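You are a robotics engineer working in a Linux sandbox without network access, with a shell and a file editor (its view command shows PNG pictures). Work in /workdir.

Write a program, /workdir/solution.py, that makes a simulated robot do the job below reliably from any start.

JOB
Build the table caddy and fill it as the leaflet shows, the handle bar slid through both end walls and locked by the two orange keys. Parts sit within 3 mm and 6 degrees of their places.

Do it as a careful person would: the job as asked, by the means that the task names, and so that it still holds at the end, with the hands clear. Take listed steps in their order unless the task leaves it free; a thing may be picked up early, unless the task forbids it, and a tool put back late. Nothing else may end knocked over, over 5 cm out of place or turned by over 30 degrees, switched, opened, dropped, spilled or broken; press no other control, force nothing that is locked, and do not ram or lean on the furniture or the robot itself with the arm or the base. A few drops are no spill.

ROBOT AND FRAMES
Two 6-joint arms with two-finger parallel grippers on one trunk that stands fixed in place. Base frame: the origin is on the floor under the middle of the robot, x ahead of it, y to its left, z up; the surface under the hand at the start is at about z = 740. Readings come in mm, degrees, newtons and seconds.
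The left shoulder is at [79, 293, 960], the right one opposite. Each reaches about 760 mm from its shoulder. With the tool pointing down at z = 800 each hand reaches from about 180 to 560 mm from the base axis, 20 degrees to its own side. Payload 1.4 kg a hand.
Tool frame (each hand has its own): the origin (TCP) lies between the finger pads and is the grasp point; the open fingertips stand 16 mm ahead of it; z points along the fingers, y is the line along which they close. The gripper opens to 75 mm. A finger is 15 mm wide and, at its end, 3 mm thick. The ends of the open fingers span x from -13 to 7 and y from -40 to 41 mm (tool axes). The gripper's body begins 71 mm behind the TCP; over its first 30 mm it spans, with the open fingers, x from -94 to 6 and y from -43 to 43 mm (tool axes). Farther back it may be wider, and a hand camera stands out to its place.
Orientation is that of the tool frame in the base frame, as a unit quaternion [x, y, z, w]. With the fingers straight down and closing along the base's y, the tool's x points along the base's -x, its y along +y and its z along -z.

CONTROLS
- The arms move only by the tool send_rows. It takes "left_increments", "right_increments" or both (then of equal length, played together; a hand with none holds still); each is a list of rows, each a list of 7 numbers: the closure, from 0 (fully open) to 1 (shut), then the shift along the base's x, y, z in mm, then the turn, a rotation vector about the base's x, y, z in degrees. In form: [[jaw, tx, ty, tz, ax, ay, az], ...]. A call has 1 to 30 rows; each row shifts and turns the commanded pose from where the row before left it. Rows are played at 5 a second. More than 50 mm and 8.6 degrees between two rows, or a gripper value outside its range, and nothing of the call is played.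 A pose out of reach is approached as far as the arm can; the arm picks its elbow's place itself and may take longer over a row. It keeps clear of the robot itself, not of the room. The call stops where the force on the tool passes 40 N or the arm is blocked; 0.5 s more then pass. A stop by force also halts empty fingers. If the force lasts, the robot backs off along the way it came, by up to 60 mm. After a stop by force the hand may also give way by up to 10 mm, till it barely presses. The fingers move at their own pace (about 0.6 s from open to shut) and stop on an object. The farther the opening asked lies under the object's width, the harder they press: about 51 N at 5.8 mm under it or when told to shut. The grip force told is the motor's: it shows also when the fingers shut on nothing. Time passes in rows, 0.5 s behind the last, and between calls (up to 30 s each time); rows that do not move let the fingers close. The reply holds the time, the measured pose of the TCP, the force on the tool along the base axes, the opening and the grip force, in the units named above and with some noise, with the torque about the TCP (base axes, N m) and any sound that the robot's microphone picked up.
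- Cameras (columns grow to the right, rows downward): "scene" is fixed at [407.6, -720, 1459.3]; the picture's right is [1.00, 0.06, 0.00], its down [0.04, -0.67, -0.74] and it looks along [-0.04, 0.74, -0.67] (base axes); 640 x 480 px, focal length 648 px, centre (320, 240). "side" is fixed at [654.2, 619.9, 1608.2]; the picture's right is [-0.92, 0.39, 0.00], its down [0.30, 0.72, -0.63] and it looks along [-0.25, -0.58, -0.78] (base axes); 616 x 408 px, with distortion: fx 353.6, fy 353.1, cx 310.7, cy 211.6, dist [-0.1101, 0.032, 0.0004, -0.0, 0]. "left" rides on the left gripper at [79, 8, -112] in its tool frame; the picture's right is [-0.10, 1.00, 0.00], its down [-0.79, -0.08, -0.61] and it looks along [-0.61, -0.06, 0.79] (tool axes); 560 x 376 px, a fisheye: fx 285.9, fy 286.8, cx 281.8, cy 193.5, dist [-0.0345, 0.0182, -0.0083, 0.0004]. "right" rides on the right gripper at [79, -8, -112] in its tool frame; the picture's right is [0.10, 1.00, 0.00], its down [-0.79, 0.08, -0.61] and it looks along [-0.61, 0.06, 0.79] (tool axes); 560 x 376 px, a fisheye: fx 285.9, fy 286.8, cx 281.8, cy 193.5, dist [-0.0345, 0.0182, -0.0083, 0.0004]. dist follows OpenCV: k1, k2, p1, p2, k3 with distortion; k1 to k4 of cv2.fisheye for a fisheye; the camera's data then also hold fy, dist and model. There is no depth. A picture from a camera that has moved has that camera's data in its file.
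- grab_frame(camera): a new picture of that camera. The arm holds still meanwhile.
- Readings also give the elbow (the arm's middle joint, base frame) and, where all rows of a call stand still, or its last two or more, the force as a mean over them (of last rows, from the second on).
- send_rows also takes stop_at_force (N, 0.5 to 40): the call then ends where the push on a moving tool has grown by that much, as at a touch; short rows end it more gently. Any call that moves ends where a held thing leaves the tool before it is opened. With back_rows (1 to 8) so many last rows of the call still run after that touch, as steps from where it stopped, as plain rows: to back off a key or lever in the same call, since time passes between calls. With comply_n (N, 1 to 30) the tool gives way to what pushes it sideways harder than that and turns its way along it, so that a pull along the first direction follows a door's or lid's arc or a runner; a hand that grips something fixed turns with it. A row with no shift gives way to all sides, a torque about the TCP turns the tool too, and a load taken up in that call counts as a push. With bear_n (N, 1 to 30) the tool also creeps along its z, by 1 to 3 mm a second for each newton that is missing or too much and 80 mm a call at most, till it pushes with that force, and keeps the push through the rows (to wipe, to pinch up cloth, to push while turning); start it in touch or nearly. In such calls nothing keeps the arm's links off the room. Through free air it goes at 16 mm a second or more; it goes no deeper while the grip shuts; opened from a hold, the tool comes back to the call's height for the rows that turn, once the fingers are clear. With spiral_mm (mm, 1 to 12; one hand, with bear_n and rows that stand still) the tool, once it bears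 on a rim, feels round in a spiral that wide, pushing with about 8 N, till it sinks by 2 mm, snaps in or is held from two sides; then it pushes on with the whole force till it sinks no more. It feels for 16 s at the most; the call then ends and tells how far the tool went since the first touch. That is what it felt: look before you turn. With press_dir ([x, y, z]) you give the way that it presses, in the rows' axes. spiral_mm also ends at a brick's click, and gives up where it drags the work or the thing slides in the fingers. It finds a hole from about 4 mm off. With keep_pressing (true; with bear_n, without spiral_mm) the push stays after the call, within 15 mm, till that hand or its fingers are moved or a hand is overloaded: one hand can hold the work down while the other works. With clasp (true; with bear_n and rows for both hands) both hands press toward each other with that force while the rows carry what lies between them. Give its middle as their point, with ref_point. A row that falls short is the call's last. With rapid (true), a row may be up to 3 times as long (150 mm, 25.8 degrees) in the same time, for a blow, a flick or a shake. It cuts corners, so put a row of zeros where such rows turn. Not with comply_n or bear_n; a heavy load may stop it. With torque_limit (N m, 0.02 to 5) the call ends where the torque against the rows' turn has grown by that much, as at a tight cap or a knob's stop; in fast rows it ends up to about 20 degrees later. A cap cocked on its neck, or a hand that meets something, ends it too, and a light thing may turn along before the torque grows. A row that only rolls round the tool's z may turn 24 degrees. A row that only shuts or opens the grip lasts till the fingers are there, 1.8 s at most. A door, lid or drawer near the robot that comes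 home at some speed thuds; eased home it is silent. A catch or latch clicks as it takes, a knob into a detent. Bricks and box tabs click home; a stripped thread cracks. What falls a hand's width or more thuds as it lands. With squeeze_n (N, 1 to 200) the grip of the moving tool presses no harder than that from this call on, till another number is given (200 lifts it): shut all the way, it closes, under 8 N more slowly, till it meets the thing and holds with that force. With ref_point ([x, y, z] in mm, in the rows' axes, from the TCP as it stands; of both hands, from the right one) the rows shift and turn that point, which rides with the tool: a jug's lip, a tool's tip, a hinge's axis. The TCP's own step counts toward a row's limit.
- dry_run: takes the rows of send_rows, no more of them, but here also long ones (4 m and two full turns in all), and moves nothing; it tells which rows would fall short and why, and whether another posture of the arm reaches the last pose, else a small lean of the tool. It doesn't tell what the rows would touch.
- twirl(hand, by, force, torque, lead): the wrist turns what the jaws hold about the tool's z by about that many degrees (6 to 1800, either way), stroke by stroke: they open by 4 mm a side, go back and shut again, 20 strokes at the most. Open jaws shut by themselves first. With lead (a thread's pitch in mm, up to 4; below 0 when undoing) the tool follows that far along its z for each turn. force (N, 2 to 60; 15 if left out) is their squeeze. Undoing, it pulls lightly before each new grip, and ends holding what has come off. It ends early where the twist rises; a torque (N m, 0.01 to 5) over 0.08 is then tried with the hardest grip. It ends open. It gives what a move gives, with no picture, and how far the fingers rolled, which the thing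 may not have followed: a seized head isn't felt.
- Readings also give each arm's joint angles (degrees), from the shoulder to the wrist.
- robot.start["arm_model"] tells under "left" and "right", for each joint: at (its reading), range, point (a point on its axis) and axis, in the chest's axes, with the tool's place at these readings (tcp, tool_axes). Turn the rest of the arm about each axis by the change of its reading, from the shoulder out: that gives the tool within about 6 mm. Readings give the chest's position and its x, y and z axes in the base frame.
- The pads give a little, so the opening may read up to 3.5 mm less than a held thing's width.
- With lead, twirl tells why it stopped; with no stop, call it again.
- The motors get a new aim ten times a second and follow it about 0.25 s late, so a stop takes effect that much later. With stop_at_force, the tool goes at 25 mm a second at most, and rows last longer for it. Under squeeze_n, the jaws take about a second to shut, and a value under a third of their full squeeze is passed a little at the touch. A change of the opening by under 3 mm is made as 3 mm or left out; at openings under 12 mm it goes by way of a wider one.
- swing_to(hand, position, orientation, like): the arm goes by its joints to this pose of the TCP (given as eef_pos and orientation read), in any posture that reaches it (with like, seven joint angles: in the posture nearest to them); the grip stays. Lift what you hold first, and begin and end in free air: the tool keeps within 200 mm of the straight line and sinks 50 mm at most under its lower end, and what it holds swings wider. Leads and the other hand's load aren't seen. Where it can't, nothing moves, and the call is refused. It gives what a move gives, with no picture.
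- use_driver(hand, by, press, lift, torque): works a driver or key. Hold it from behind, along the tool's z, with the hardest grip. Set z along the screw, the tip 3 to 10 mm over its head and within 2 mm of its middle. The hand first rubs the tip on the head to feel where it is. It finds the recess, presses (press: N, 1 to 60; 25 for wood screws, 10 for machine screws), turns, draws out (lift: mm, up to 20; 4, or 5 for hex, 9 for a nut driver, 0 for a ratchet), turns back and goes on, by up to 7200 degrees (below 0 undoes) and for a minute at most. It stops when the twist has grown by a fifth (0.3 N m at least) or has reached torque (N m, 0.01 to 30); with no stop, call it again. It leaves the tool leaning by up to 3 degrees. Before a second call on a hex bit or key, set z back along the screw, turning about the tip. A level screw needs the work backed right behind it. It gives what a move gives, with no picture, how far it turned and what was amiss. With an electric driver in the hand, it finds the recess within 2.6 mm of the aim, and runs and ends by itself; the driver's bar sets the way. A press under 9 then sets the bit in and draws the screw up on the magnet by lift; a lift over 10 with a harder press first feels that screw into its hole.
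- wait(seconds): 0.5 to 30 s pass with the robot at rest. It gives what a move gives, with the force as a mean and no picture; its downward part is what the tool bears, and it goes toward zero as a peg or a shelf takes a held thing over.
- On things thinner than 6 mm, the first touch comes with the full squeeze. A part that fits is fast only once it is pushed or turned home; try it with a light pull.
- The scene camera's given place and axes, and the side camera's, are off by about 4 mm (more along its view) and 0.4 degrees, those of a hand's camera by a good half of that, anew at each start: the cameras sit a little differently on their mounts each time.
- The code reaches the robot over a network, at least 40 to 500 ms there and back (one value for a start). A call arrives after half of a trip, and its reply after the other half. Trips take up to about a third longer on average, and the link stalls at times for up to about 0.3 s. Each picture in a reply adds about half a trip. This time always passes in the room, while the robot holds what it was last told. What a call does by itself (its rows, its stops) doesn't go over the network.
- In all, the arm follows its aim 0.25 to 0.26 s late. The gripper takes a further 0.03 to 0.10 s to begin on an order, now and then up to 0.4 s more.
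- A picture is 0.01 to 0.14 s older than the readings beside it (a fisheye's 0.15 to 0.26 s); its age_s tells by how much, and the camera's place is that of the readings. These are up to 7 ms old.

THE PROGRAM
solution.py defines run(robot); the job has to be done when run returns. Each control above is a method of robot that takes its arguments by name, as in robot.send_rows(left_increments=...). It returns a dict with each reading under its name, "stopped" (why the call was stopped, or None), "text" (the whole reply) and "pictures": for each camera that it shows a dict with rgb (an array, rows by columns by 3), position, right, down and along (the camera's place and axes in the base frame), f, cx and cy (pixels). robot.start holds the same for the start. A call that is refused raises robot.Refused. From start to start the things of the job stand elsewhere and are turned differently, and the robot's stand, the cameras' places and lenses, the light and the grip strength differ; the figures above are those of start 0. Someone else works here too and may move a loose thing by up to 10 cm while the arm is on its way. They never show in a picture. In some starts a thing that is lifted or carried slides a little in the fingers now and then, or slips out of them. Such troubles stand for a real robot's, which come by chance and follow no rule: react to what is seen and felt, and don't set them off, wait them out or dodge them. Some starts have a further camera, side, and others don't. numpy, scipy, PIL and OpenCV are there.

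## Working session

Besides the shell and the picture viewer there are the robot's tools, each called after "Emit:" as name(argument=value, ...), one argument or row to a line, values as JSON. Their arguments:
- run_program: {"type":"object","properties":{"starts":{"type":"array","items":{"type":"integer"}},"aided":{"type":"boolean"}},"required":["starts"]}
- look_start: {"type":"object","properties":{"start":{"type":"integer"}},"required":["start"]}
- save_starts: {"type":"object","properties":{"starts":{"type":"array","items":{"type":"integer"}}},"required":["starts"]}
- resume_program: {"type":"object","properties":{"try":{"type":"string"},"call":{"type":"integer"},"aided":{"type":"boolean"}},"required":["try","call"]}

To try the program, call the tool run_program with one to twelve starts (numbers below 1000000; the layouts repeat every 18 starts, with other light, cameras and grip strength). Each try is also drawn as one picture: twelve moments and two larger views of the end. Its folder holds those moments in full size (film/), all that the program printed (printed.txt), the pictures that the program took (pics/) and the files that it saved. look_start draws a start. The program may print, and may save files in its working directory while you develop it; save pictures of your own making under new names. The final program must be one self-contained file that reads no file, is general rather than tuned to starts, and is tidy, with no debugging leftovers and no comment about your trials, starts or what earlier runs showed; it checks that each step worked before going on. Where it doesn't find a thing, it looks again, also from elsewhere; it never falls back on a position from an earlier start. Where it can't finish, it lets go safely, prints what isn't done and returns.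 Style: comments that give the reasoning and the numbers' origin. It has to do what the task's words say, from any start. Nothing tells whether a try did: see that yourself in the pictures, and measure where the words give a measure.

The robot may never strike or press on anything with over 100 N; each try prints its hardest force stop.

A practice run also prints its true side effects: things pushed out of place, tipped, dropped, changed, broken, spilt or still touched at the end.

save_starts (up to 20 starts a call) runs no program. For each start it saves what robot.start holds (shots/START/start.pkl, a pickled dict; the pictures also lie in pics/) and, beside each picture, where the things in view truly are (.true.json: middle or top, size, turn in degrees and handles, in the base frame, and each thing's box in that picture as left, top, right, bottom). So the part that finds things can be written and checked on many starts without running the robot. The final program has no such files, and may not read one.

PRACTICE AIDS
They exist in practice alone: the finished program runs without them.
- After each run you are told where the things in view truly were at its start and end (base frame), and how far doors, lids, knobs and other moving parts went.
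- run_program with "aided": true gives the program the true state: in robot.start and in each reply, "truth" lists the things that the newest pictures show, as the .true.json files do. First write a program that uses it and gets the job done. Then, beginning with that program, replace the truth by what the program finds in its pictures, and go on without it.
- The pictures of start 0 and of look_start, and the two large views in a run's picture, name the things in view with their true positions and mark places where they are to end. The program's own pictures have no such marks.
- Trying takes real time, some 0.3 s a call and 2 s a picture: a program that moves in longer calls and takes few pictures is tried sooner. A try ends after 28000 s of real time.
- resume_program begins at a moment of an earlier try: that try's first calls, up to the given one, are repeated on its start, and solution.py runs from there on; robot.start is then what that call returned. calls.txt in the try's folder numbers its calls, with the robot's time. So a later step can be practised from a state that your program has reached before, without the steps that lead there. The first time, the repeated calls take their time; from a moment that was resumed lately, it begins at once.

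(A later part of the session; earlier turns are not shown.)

View /workdir/tmp/m.png

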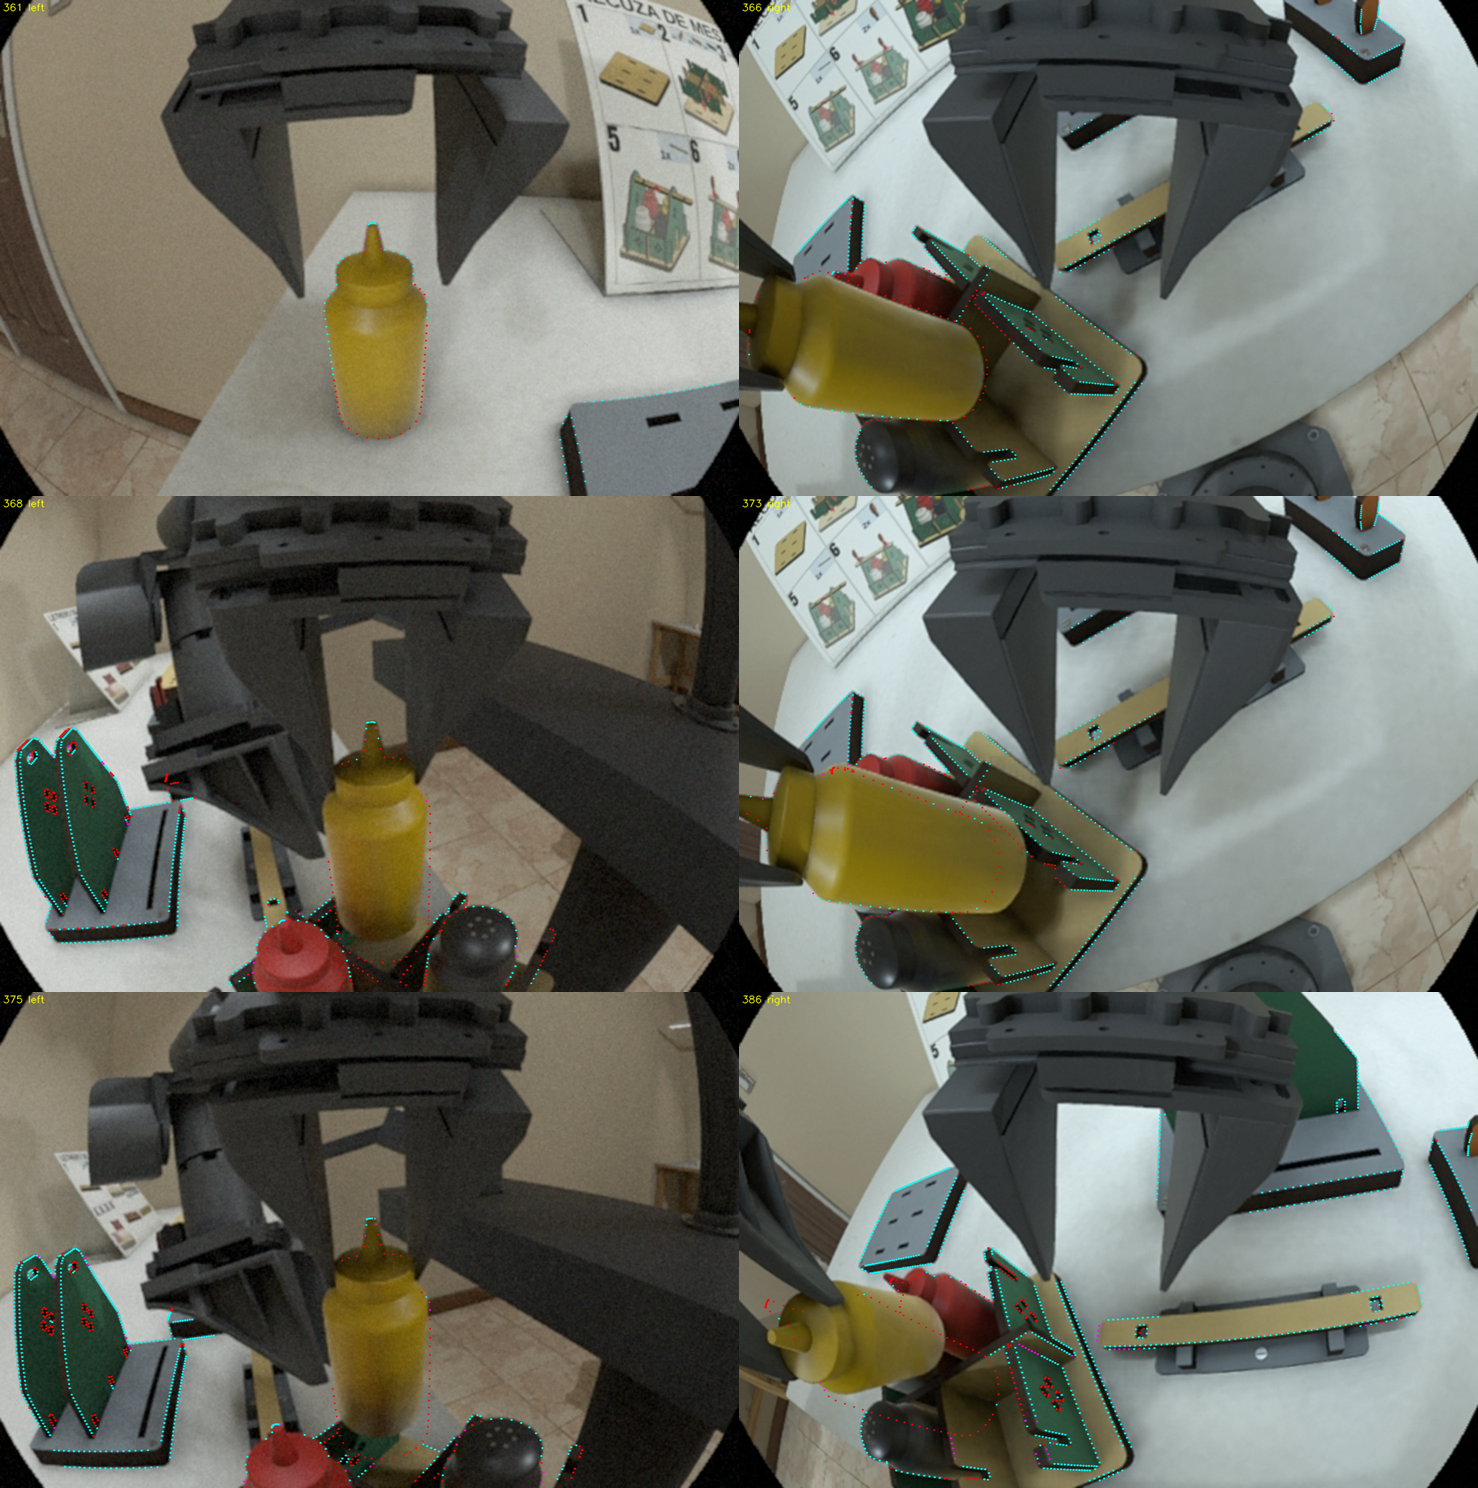

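```bash
cd /workdir; wc -l dev/*.py; cat dev/s80_hold.py
```

```text
    39 dev/basic.py
    31 dev/cam.py
   143 dev/harness.py
    41 dev/kin.py
   103 dev/s00_math.py
   256 dev/s10_shapes.py
   231 dev/s20_view.py
   158 dev/s25_find.py
    91 dev/s30_chain.py
   224 dev/s40_belief.py
   150 dev/s50_hand.py
   239 dev/s60_plan.py
   210 dev/s70_shop.py
   206 dev/s75_scout.py
   265 dev/s80_hold.py
   157 dev/s81_salvage.py
   197 dev/s82_site.py
   297 dev/s85_build.py
    31 dev/tools.py
  3069 total
from s75_scout import *

# ---------------------------------------------------------------- taking and carrying

IN_HAND = np.array([1.2, 0.3, 1.2, 0.4, 1.2, 0.3])   # between the pads a part can only sit off within their plane
NUDGED = flat(0.5, 0.3)                              # how far a touch may shift the caddy
LEANING = np.array([0, 0, 0, 0.4, 0, 0])             # how far the bar may rock an end wall in its notches
SLIPPING = np.array([1.2, 0, 0, 0, 0, 0])            # how far a touch may push the bar along its slots


def squared(part, grip):
    """The pads press a part flat between them: the nearest grip for which that holds."""
    closing = unit(grip[:3, 1] * ((1, 1, 0) if part.round else (0, 1, 0)))
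    r, pad = turn(np.cross(grip[:3, 1], closing)) @ grip[:3, :3], put(grip, PAD)
    return pose(pad - (pad @ closing) * closing - r @ PAD, r)


def slant(part, grip):
    """By how many degrees the fingers lean out of a sheet's plane."""
    return np.degrees(np.arcsin(abs(grip[1, 2]))) if part.slants else 0


def gripping(part, grip):
    """The tool's pose for a grip. The fingers go round a sheet that leans in its rack, but they don't lean with it."""
    tool = part.pose() @ grip
    return pose(tool[:3, 3], (part.parent.pose() @ part.anchor @ grip)[:3, :3]) if part.racked() else tool


class Seat:
    """Where a part belongs: a pose in the axes of its host, or of the room."""

    def __init__(self, host, local):
        self.host, self.local = host, local

    def pose(self):
        return self.local if self.host is None else self.host.pose() @ self.local

    def offset(self, part):
        """How far a part is from the seat, along and about the seat's axes."""
        return np.concatenate(gap(np.eye(4), inv(self.pose()) @ part.pose()))

    def tool(self, part, shift):
        """The tool's pose that holds the part this far from the seat."""
        return self.pose() @ pose(shift) @ inv(part.local())


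class Handler(Scout):
    def holder(self, part):
        return next((hand for hand in self.hands if hand.load is part), None)

    def disturb(self, doubt=NUDGED):
        """The caddy has been touched: it may have slid along, and the bar's friction may keep its end walls leaning."""
        self.base.loosen(doubt)
        if self.bar.parent is self.base:
            self.bar.loosen(SLIPPING)
        for end in self.ends:
            if self.threaded(end):
                end.loosen(LEANING)

    def threaded(self, end):
        """Whether the bar is in this end wall's slot, or just before it."""
        if end.parent is not self.base or not self.bar.known():
            return False
        return np.all(np.abs(put(inv(self.bar.pose()) @ end.pose(), (0, 0, BAR_Z))) < (100, 8, 8))

    def seat_costs(self, hand, part, seat, grips):
        return seat_costs(hand, part, seat, grips, self.obstacles([part], seat[0, 3] + 100))

    def choose(self, part, place, seat):
        """The cost, the hand and the tool's pose on the part that best suit both taking it from `place` and seating it."""
        options = []
        for hand in [hand for hand in self.hands if hand.load in (None, part)]:
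            costs, tools = pick_costs(hand, part, place, self.obstacles([part], place[0, 3]))
            fit = np.flatnonzero(np.isfinite(costs))
            if len(fit):
                costs[fit] += self.seat_costs(hand, part, seat, part.grips[fit]).min(1)
            options.append((costs.min(), hand, tools[costs.argmin()]))
        return min(options, key=lambda option: option[0])

    def can_seat(self, part, seat):
        """Whether a part can go to its seat without a change of grip, from where it is or as it is held."""
        hand = self.holder(part)
        if hand is None:
            return np.isfinite(self.choose(part, part.pose(), seat.pose())[0])
        return not hand.pinching and np.isfinite(self.seat_costs(hand, part, seat.pose(), inv(part.local())[None]).min())

    def look_at(self, hand, part):
        """Look at a part that is to be taken. Gives its support. A sheet in its rack is seen edge on; the rack vouches for it."""
        if not part.racked():
            return self.look(hand).get(part, 1)
        rack = part.parent
        part.loosen(4 * LEANING)   # its slot lets it lean by 4 degrees
        support = self.look(hand).get(rack, 1)
        if self.view.shown.get(rack, 0) > 30:   # the arm's model is least sure at the end of its reach
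            self.refit(self.view, rack, support, [flat(2.5, 0.4), flat(5, 0.8)])
        return 1

    def reach_for(self, hand, part, grip, opening, wary):
        """Bring the open fingers to a part, just clear of it. False if it turns out to be elsewhere.

        wary: a loose part has to show in the picture, else it is searched for."""
        place = part.pose()
        self.note(part.name, hand.side, grip[:3, 3], grip[:3, 2])
        hand.open(opening)
        self.go(hand, hand.solve(gripping(part, grip) @ pose((0, 0, -part.standoff))))
        if self.look_at(hand, part) < SEEN and part.parent is None and wary:
            self.recover(part)
            return False
        return np.linalg.norm(gap(place, part.pose())[0]) < 12

    def refit(self, view, thing, support, doubts, about=None):
        """Fit a thing again with more and more doubt; a fit is kept only if it is clearly better. Gives the support."""
        for doubt in doubts:
            if support < 0.5:
                before = self.belief.x.copy(), self.belief.cov.copy()
                thing.loosen(doubt, about)
                again = self.refine(view, self.family(thing)).get(thing, 0)
                self.note("   refit", thing.name, round(support, 2), round(again, 2))
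                if again > max(support + 0.2, 0.45):
                    support = again
                else:
                    self.belief.x, self.belief.cov = before
        return support

    def grasp(self, part, seat):
        """Close a hand on a part where it stands. Gives the hand."""
        if part.racked():
            part.stand_in(*part.home)
        for attempt in range(4):
            cost, hand, grip = self.choose(part, part.pose(), seat.pose())
            if not np.isfinite(cost):
                raise Trouble(f"no way to hold the {part.name}")
            if self.reach_for(hand, part, grip, part.opening + slant(part, grip) / 2, attempt == 0):
                part.taken_from = part.pose()
                self.close_on(hand, part, grip)
                return hand
        raise Trouble(f"the {part.name} doesn't stay in one place")

    def ease_out(self, hand, part, grip):
        """Fingers that shut at a slant lever a tall sheet against the side of its slot, where it jams, and pull the hand along.

        So they shut lightly, and the hand swings about its wrist against that pull until the sheet is out and lies flat between the pads."""
        upright = part.parent.pose() @ part.anchor
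        tool, outward = upright @ grip, np.sign(grip[1, 2]) * upright[:3, 1]
        for _ in range(4):
            hand.shut(6)
            against = 0
            for height in range(0, 33, 3):
                against = max(against - 1.5 * gap(tool, hand.pose())[0] @ outward, 0)
                if against > 14:   # twice what a light grip takes, so the fingers have bitten harder than told
                    break
                swung = turn(np.cross(tool[:3, 2], outward) * against / 200) @ tool[:3, :3]
                hand.trace([pose(tool[:3, 3] + against * outward + height * Z, swung)], pressed=True)
                self.note("   lifted", height, round(against, 1), hand.opening, gap(tool, hand.pose())[0])
                if hand.opening < part.width + 0.8:
                    return
            hand.relax()
            hand.open(part.opening)
            hand.arrive(tool)
        raise Trouble(f"the {part.name} jams in its rack")

    def close_on(self, hand, part, grip):
        """Put the open fingers round a part and shut them."""
        hand.arrive(gripping(part, grip) @ pose((0, 0, -part.standoff)), 2.0)
        if not hand.glide(gripping(part, grip), stop_at_force=20):
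            raise Trouble(f"the fingers don't get round the {part.name}")
        place = part.pose()
        self.look_at(hand, part)
        if np.linalg.norm(gap(place, part.pose())[0]) > 8:
            raise Trouble(f"the {part.name} was moved")
        hand.arrive(gripping(part, grip))
        planned, grip = grip, squared(part, inv(part.pose()) @ hand.pose())
        if part in self.ends and part.racked() and slant(part, planned) > 1:
            self.ease_out(hand, part, planned)
        hand.shut(part.force)
        self.note("   shut", hand.opening)
        if not hand.holds(part.width):
            if part.racked():
                part.lose()
            raise Trouble(f"missed the {part.name}")
        if part.round:
            grip = level(0, 0, 0, 90 - np.degrees(np.arctan2(grip[1, 1], grip[0, 1]))) @ grip
        hand.load, hand.span, hand.pinching = part, part.width, False
        part.attach(hand.tool, inv(grip), EXACT).loosen(IN_HAND, hand.pose() @ pose(PAD))

    def straddle(self, hand, part, grip):
        """Lower the fingertips on both sides of a flat part's web. A finger has little room in a slot, so this may take some tries."""
        normal = part.shape.axes[:3, 2]
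        up = -np.sign(normal @ grip[:3, 2]) * normal
        for _ in range(8):
            hand.arrive(part.pose() @ pose(7.5 * up) @ grip)
            self.look(hand)
            hand.arrive(part.pose() @ pose(7.5 * up) @ grip, 0.8)
            hand.glide(part.pose() @ pose(-3.2 * up) @ grip, 3, pressed=True)
            part.loosen(NUDGED if part is self.base else free(0.7, 0.7))
            self.note("pinch", gap(grip, inv(part.pose()) @ hand.pose()))
            if gap(grip, inv(part.pose()) @ hand.pose())[0] @ up < 0:
                return
        raise Trouble(f"can't get the fingers round the {part.name}")

    def get_clear(self, hand, least=0):
        """Draw a hand straight back, or its load up (the bar out of its slots), by at least so far and until it is in free air."""
        load, tool = hand.load, hand.pose()
        if load is None:
            hand.open(max(hand.opening + 8, 14) if hand.closure == 1 else hand.opening)
            way, balls, room = -tool[:3, 2], hand_balls(hand.opening), 3
        else:
            way = load.pose()[:3, :3] @ load.way_out(inv(load.local())) if load is self.bar and any(map(self.threaded, self.ends)) else Z
            balls, room = self.balls_of(hand)[-len(load.skin):], 7   # more than a bottle's play in its cell
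        tools = np.array([shifted(tool, far * way) for far in np.arange(least, 190, 4)])
        clear = (room_at(tools, balls, self.bodies([load]))[:-1] > room) | (hand.chain.margin(hand.solve(tools[1:])).min(1) < 1)
        if least or not clear[0]:
            goal = tools[np.argmax(clear)]
            hand.glide(goal, 4, pressed=True)
            if load is not None and gap(hand.pose(), goal)[0] @ way > 12 and hand.force > 15:
                hand.relax()
                hand.load = None
                load.lose()
                raise Trouble(f"the {load.name} is stuck")

    def fetch(self, part, seat):
        """Have a part in hand, just before its seat. Gives the hand, the seat turned the best way, and the way out of it."""
        hand = self.holder(part)
        if hand is None:
            hand = self.grasp(part, seat)
            self.get_clear(hand, max(part.lift + part.taken_from[2, 3] - part.pose()[2, 3], 0))
        grip = inv(part.local())
        costs = self.seat_costs(hand, part, seat.pose(), grip[None])[0]
        if not np.isfinite(costs.min()):
            raise Trouble(f"can't reach the {part.name}'s place")
        seat, out = Seat(seat.host, seat.local @ part.turns[costs.argmin()]), part.way_out(grip)
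        self.go(hand, hand.solve(seat.tool(part, (part.entry + 12) * out)))
        return hand, seat, out

    def observe(self, hand, seat, out, far, spot=(0, 0, 0)):
        """Bring the other camera up to watch the load go in from this far, and look; spot: where it has to fit, in the seat's axes."""
        part, place = hand.load, seat.pose()
        tools = [seat.tool(part, share * far * out) for share in (1, 0.5, 0)]
        tools = np.array(tools + [tools[-1] @ pose((0, 0, -part.standoff))])
        self.watch(hand, tools, put(place, spot), place[:3, :3] @ out, self.family(self.bar if seat.host is self.bar else self.base))
        self.inspect(hand)

    def inspect(self, hand):
        """Look at the load from both hands. It may have slid in the fingers since the last time, which shows from the side."""
        part, pads = hand.load, hand.pose() @ pose(PAD)
        part.loosen(IN_HAND * (0.5, 0.2, 0.5, 0.2, 0.5, 0.2), pads)
        before = part.local()   # dev
        support = self.look(self.partner(hand)).get(part, 1)
        if self.view.shown.get(part, 0) > 30:
            self.refit(self.view, part, support, [IN_HAND * (size, 1, size, 1, size, 1) for size in (3, 8)], pads)
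        self.look(hand)
        slid = np.concatenate(gap(inv(before) @ pose(PAD), inv(part.local()) @ pose(PAD)))   # dev
        if np.abs(slid).max() > 1.5:   # dev
            self.note("   SLID", slid)

    def release(self, hand, host, local, doubt):
        """Let go of the load, which is taken to stand at this pose, and draw the fingers back."""
        part = hand.load
        if not part.round:   # a bottle isn't pressed down, and would be shifted by it
            hand.relax()
        hand.load = None
        hand.open(hand.span + 8)
        part.attach(host, local, doubt)
        hand.glide(hand.pose() @ pose((0, 0, -part.standoff)), 6)
        self.disturb()
```

```bash
cd /workdir; cat dev/s85_build.py
```

```text
from s82_site import *

# ---------------------------------------------------------------- the job's steps

SEATED = np.array([0.3, 0.3, 0.5, 0.7, 0.2, 0.2])    # a sheet's play in the caddy
SLIDING = np.array([1.5, 0.3, 0.3, 0.5, 0.1, 0.1])   # the bar's in its slots
IN_HOLE = np.array([0.3, 0.3, 0.5, 2, 2, 2])         # a key's in the bar


class Slots:
    """The line through the slots of the two end walls, as a host for the bar."""

    def __init__(self, base, ends):
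        self.base, self.ends = base, ends

    def pose(self):
        base = self.base.pose()
        slots = sorted((put(inv(base) @ end.pose(), (0, 0, BAR_Z)) for end in self.ends), key=lambda slot: slot[0])
        return base @ pose(np.mean(slots, 0) * (0, 1, 1), turn(np.cross(X, unit(slots[1] - slots[0]))))


class Builder(Planner):
    def __init__(self, robot):
        super().__init__(robot)
        self.todo = self.steps()

    def pass_gate(self, hand, seat, out, gate, depth=5):
        """Move the load toward its seat past the distance `gate`, at which it may catch on a rim. out: the way back.

        The arm's friction scatters each try by about as much as the fit forgives, so it draws back and tries again."""
        part = hand.load
        for attempt in range(12):
            aside = self.rng.normal(0, 0.15 * attempt * (attempt > 1), 3) * (1 - out ** 2)   # the estimate itself may be a little off
            hand.arrive(seat.tool(part, (gate + 4) * out + aside))
            self.inspect(hand)
            hand.arrive(seat.tool(part, (gate + 4) * out + aside))
            before = seat.offset(part)   # dev
            hand.trace([seat.tool(part, far * out + aside) for far in np.linspace(gate + 2, gate - depth, 5)], pressed=True)
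            self.disturb()
            self.note("gate", gate, before, seat.offset(part))
            if out[2] > 0 and seat.offset(part)[:3] @ out < gate - depth / 2:   # the table backs the caddy, so the readings tell
                return
            self.base.loosen(flat(2 * abs(out[0]), 0))
            self.inspect(hand)
            self.note("   seen", seat.offset(part))
            if seat.offset(part)[:3] @ out < gate - depth / 2:
                return
        raise Trouble(f"the {part.name} doesn't go in")

    def push_home(self, hand, seat, push=4):
        """Aim below the seat: the arm gives way by a millimetre for each 1.7 N. Gives the height that is left."""
        part = hand.load
        for deeper in (0, 3, 6):
            hand.glide(seat.tool(part, -(push + deeper) * Z), 4, pressed=True)
            self.disturb()
            if seat.offset(part)[2] > 0.6:
                self.inspect(hand)
            self.note("home", seat.offset(part))
            if seat.offset(part)[2] < 0.8:
                break
        return max(seat.offset(part)[2], 0)

    def measure(self, part, seat):
        """Look from both hands how far from its seat a part is that was let go."""
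        for hand in self.hands:
            support = self.look(hand).get(part, 1)
            if self.view.shown.get(part, 0) > 40 and not part.round:
                self.refit(self.view, part, support, [free(2, 1.5), free(5, 4)])
        self.note("checked", part.name, seat.offset(part))
        return seat.offset(part)

    def check(self, part, seat):
        offset = self.measure(part, seat)
        if np.linalg.norm(offset[:3]) > 2.2 or np.linalg.norm(offset[3:]) > 4:   # within what the job allows, less the estimate's error
            raise Trouble(f"the {part.name} doesn't sit at its place")

    def fit_sheet(self, part, seat):
        """Tabs may catch on their slots; notches first on the walls' tops, then on the walls' own notches."""
        gates = [8.5] if part in self.walls else [48, 26]
        hand, seat, out = self.bring(part, seat)
        self.observe(hand, seat, out, gates[0] + 4)
        for gate in gates:
            self.pass_gate(hand, seat, out, gate)
        left = self.push_home(hand, seat)   # where a finger was in the way, the sheet drops the rest when it is let go
        self.release(hand, seat.host, seat.local, SEATED + (0, 0, left, 0, left / 3, 0))
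        self.check(part, seat)

    def set_down(self, hand, seat):
        """A bottle has 4 mm of play in its cell, so it is centred just above the floor. If it were pressed on it, the wrist would skid."""
        part = hand.load
        for height in (1.2, 1.5, 2, 2.5, 3, 3):
            hand.glide(seat.tool(part, height * Z), 2)
            self.note("down", seat.offset(part))
            if np.linalg.norm(seat.offset(part)[:2]) < 0.9:
                break
        self.release(hand, seat.host, seat.local @ pose(seat.offset(part)[:3] * (1, 1, 0)), flat(1.5, 0))

    def fit_bottle(self, part, seat):
        """In the hand a bottle's tilt is hard to see. Once it stands, its cap tells its place well, and it is shifted by what is left."""
        hand, seat, out = self.bring(part, seat)
        self.observe(hand, seat, out, 52)
        self.pass_gate(hand, seat, out, 48)
        hand.arrive(seat.tool(part, 7 * Z))
        self.inspect(hand)
        self.set_down(hand, seat)
        for good_enough in (1.4, 1.7, 2.0):
            if np.linalg.norm(self.measure(part, seat)[:2]) < good_enough:
                return
            self.note("TRIM")
            hand = self.grasp(part, seat)
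            seat = Seat(self.base, level(*seat.local[:3, 3], yaw_of(inv(self.base.pose()) @ part.pose())))
            hand.glide(shifted(hand.pose(), 4 * Z), 2)
            self.set_down(hand, seat)
        self.check(part, seat)

    def fit_bar(self):
        """The bar's tip meets the near wall 148 mm and the far wall 36 mm before home; between, it goes in short stages."""
        part = self.bar
        hand, seat, out = self.bring(part, Seat(Slots(self.base, self.ends), np.eye(4)))
        for gate, stops in ((148, (135, 105, 75, 48)), (36, (22, 1.5))):
            self.observe(hand, seat, out, gate + 4, (gate - 89) * out)
            self.pass_gate(hand, seat, out, gate, 7.5)   # deep, since a wall that is hit leans away by 2 mm
            for far in stops:
                hand.glide(seat.tool(part, far * out), 4, pressed=True)
                self.disturb(flat(2, 1))
                self.inspect(hand)
                self.note("slid", far, seat.offset(part), self.base.pose()[:2, 3])
                if seat.offset(part)[:3] @ out > far + 4:
                    raise Trouble("the handle bar sticks")
        self.release(hand, self.base, inv(self.base.pose()) @ seat.pose() @ pose(seat.offset(part)[:3] * X), SLIDING)
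        for hand in self.hands:
            self.look(hand)
        self.note("bar", seat.offset(part), self.spare(1), self.spare(-1))

    def spare(self, side):
        """The gap between the end wall and a key in the bar's hole; side: which end of the bar, in its own axes."""
        bar = self.bar.pose()
        return KEY_X - 6 - max(side * put(inv(bar) @ end.pose(), (0, 0, BAR_Z))[0] for end in self.ends)

    def fit_key(self, part, side):
        """The end wall stands 10 mm above the bar and close by the hole, so the key passes its top a little farther out."""
        hand, seat, out = self.bring(part, Seat(self.bar, level(side * KEY_X, 0, 3, 90)))
        self.observe(hand, seat, out, 21)
        outward = seat.local[:3, :3].T @ (side * X)
        self.note("spare", self.spare(side), self.spare(-side))
        for height in (32, 22):
            hand.arrive(seat.tool(part, height * Z + max(3.5 - self.spare(side), 0) * outward))
        self.pass_gate(hand, seat, out, 17)
        self.push_home(hand, seat, 2)
        if not any(key.parent is self.bar for key in self.keys):
            self.bare_hole(hand, seat, side)
        elif abs(self.off_centre()) > 0.7:   # back to the middle, which sets the walls upright
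            self.shift_bar(hand, seat, -self.off_centre() - 0.7 * np.sign(self.off_centre()))
        self.release(hand, seat.host, seat.local, IN_HOLE)
        self.check(part, seat)
        if all(key.parent is self.bar for key in self.keys):
            self.centre_bar(part, seat)

    def bare_hole(self, hand, seat, side):
        """Push the bar on by the key at this side, until its other hole stands clear of the wall. The arm gives way."""
        for beyond in (0.5, 1.0, 2.0, 3.0):
            if self.spare(-side) < 0.5:
                self.shift_bar(hand, seat, -side * (max(self.spare(side), 0) + beyond))

    def fit_second_key(self, part, first):
        side = np.sign(first.local()[0, 3])
        if self.spare(-side) < -0.3:
            seat = Seat(self.bar, first.anchor)
            hand = self.grasp(first, seat)
            self.bare_hole(hand, seat, side)
            self.release(hand, seat.host, seat.local, IN_HOLE)
        self.fit_key(part, -side)

    def off_centre(self):
        """How far the bar is from the caddy's middle, along its own x."""
        return -(inv(self.bar.pose()) @ self.base.pose())[0, 3]

    def shift_bar(self, hand, seat, by):
        """Push the bar along its slots by the key that is in hand."""
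        key, bar = hand.load, self.bar
        hand.glide(shifted(seat.tool(key, 0.5 * Z), by * bar.pose()[:3, 0]), 2, pressed=True)
        moved = (inv(bar.pose()) @ key.pose())[0, 3] - seat.local[0, 3]
        bar.attach(self.base, bar.local() @ pose(moved * X), SLIDING)
        self.disturb(flat(1, 0.5))
        self.inspect(hand)
        self.note("pushed", round(by, 1), seat.offset(key), bar.local()[:3, 3], round(self.spare(1), 1), round(self.spare(-1), 1))

    def review(self):
        """Look at the caddy from both hands, each from where the bar's place over the base shows best."""
        upper, lower, bar = self.family(self.bar), [self.base, *self.walls, self.cross], self.bar.pose()
        first, second, rest = placed(upper), placed(lower), self.bodies(upper + lower)
        self.bar.loosen(SLIDING)
        self.disturb()
        for hand in self.hands:
            def doubt(tool):
                return np.sqrt(bar[:3, 0] @ np.linalg.inv(self.insight(hand, tool, first, second, rest, bar[:3, 3]))[:3, :3] @ bar[:3, 0])

            self.vantage(hand, bar[:3, 3] - 50 * Z, doubt, self.swept(self.partner(hand)))
            self.look(hand)
        self.note("review", round(self.off_centre(), 1), self.bar.doubt(self.base))

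    def centre_bar(self, key, seat):
        """Leaning walls let the locked bar sit up to 3.3 mm off the middle. It is pushed back by a key."""
        for beyond in (0.5, 1.0, 1.5, 2.0):
            self.review()
            if abs(self.off_centre()) < 1.4:
                return
            hand = self.grasp(key, seat)
            self.shift_bar(hand, seat, -self.off_centre() - beyond * np.sign(self.off_centre()))
            self.release(hand, seat.host, seat.local, IN_HOLE)
        raise Trouble("the handle bar doesn't stay in the middle")

    def fit(self, part, local):
        if part is self.bar:
            self.fit_bar()
        elif part in self.keys:
            other = self.keys[part is self.keys[0]]
            if other.parent is self.bar:
                self.fit_second_key(part, other)
            else:
                self.fit_key(part, max((1, -1), key=self.spare))
        elif part.round:
            self.fit_bottle(part, Seat(self.base, local))
        else:
            self.fit_sheet(part, Seat(self.base, local))

    def regroup(self):
        """After trouble: get both hands clear, draw the empty ones back, and find what was dropped."""
        for hand in self.hands:
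            self.get_clear(hand)
        for hand in self.hands:
            if hand.load is None:
                self.go(hand, REST)
        if self.bar.parent is self.base:
            self.bar.loosen(3 * SLIPPING)
        for part, _ in self.steps():
            if part.last_seen is not None and not part.known():
                for thing in (self.base, self.bar, *self.bottles):   # it may have hit something loose
                    if thing.known() and thing.parent is None:
                        thing.loosen(flat(3, 2 * (not thing.round)))
                self.recover(part)

    def persist(self, step, *arguments):
        """Do a step; after trouble, start it afresh."""
        for attempt in range(7):
            try:
                if attempt:
                    self.regroup()
                return step(*arguments)
            except (Trouble, self.robot.Refused, np.linalg.LinAlgError) as trouble:
                reason = str(trouble)
                self.note("TROUBLE", trouble)
        raise Trouble(reason)

    def build(self):
        self.persist(self.survey)
        self.mark("survey")
        if not any(self.persist(self.place_base) for _ in range(5)):
            raise Trouble("can't bring the base to a good place")
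        self.mark("base")
        while self.todo:
            self.persist(self.fit, *self.todo[0])
            self.mark(self.todo[0][0].name)
            del self.todo[0]

    def put_down(self, hand):
        """Leave a load on a free place on the table, or else on whatever lies right below it."""
        try:
            self.set_aside(hand.load, [self.base.pose()])
        except Trouble:
            if hand.load is not None:
                hand.glide(shifted(hand.pose(), (TABLE - hand.pose()[2, 3] + 20) * Z), 4, pressed=True, stop_at_force=15)
                hand.load = None

    def withdraw(self):
        """End with both hands empty and clear of everything."""
        for hand in self.hands:
            self.get_clear(hand)
            if hand.load is not None:
                self.put_down(hand)
                self.get_clear(hand)
        for hand in self.hands:
            self.go(hand, REST)


def run(robot):
    builder = Builder(robot)
    try:
        builder.build()
        print("The caddy is built and filled.")
    except Trouble as trouble:
        print(f"Stopped: {trouble}. Not done: {', '.join(part.name for part, _ in builder.todo)}.")
    for _ in range(3):
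        try:
            return builder.withdraw()
        except (Trouble, robot.Refused) as trouble:
            print(f"While drawing back: {trouble}.")
```

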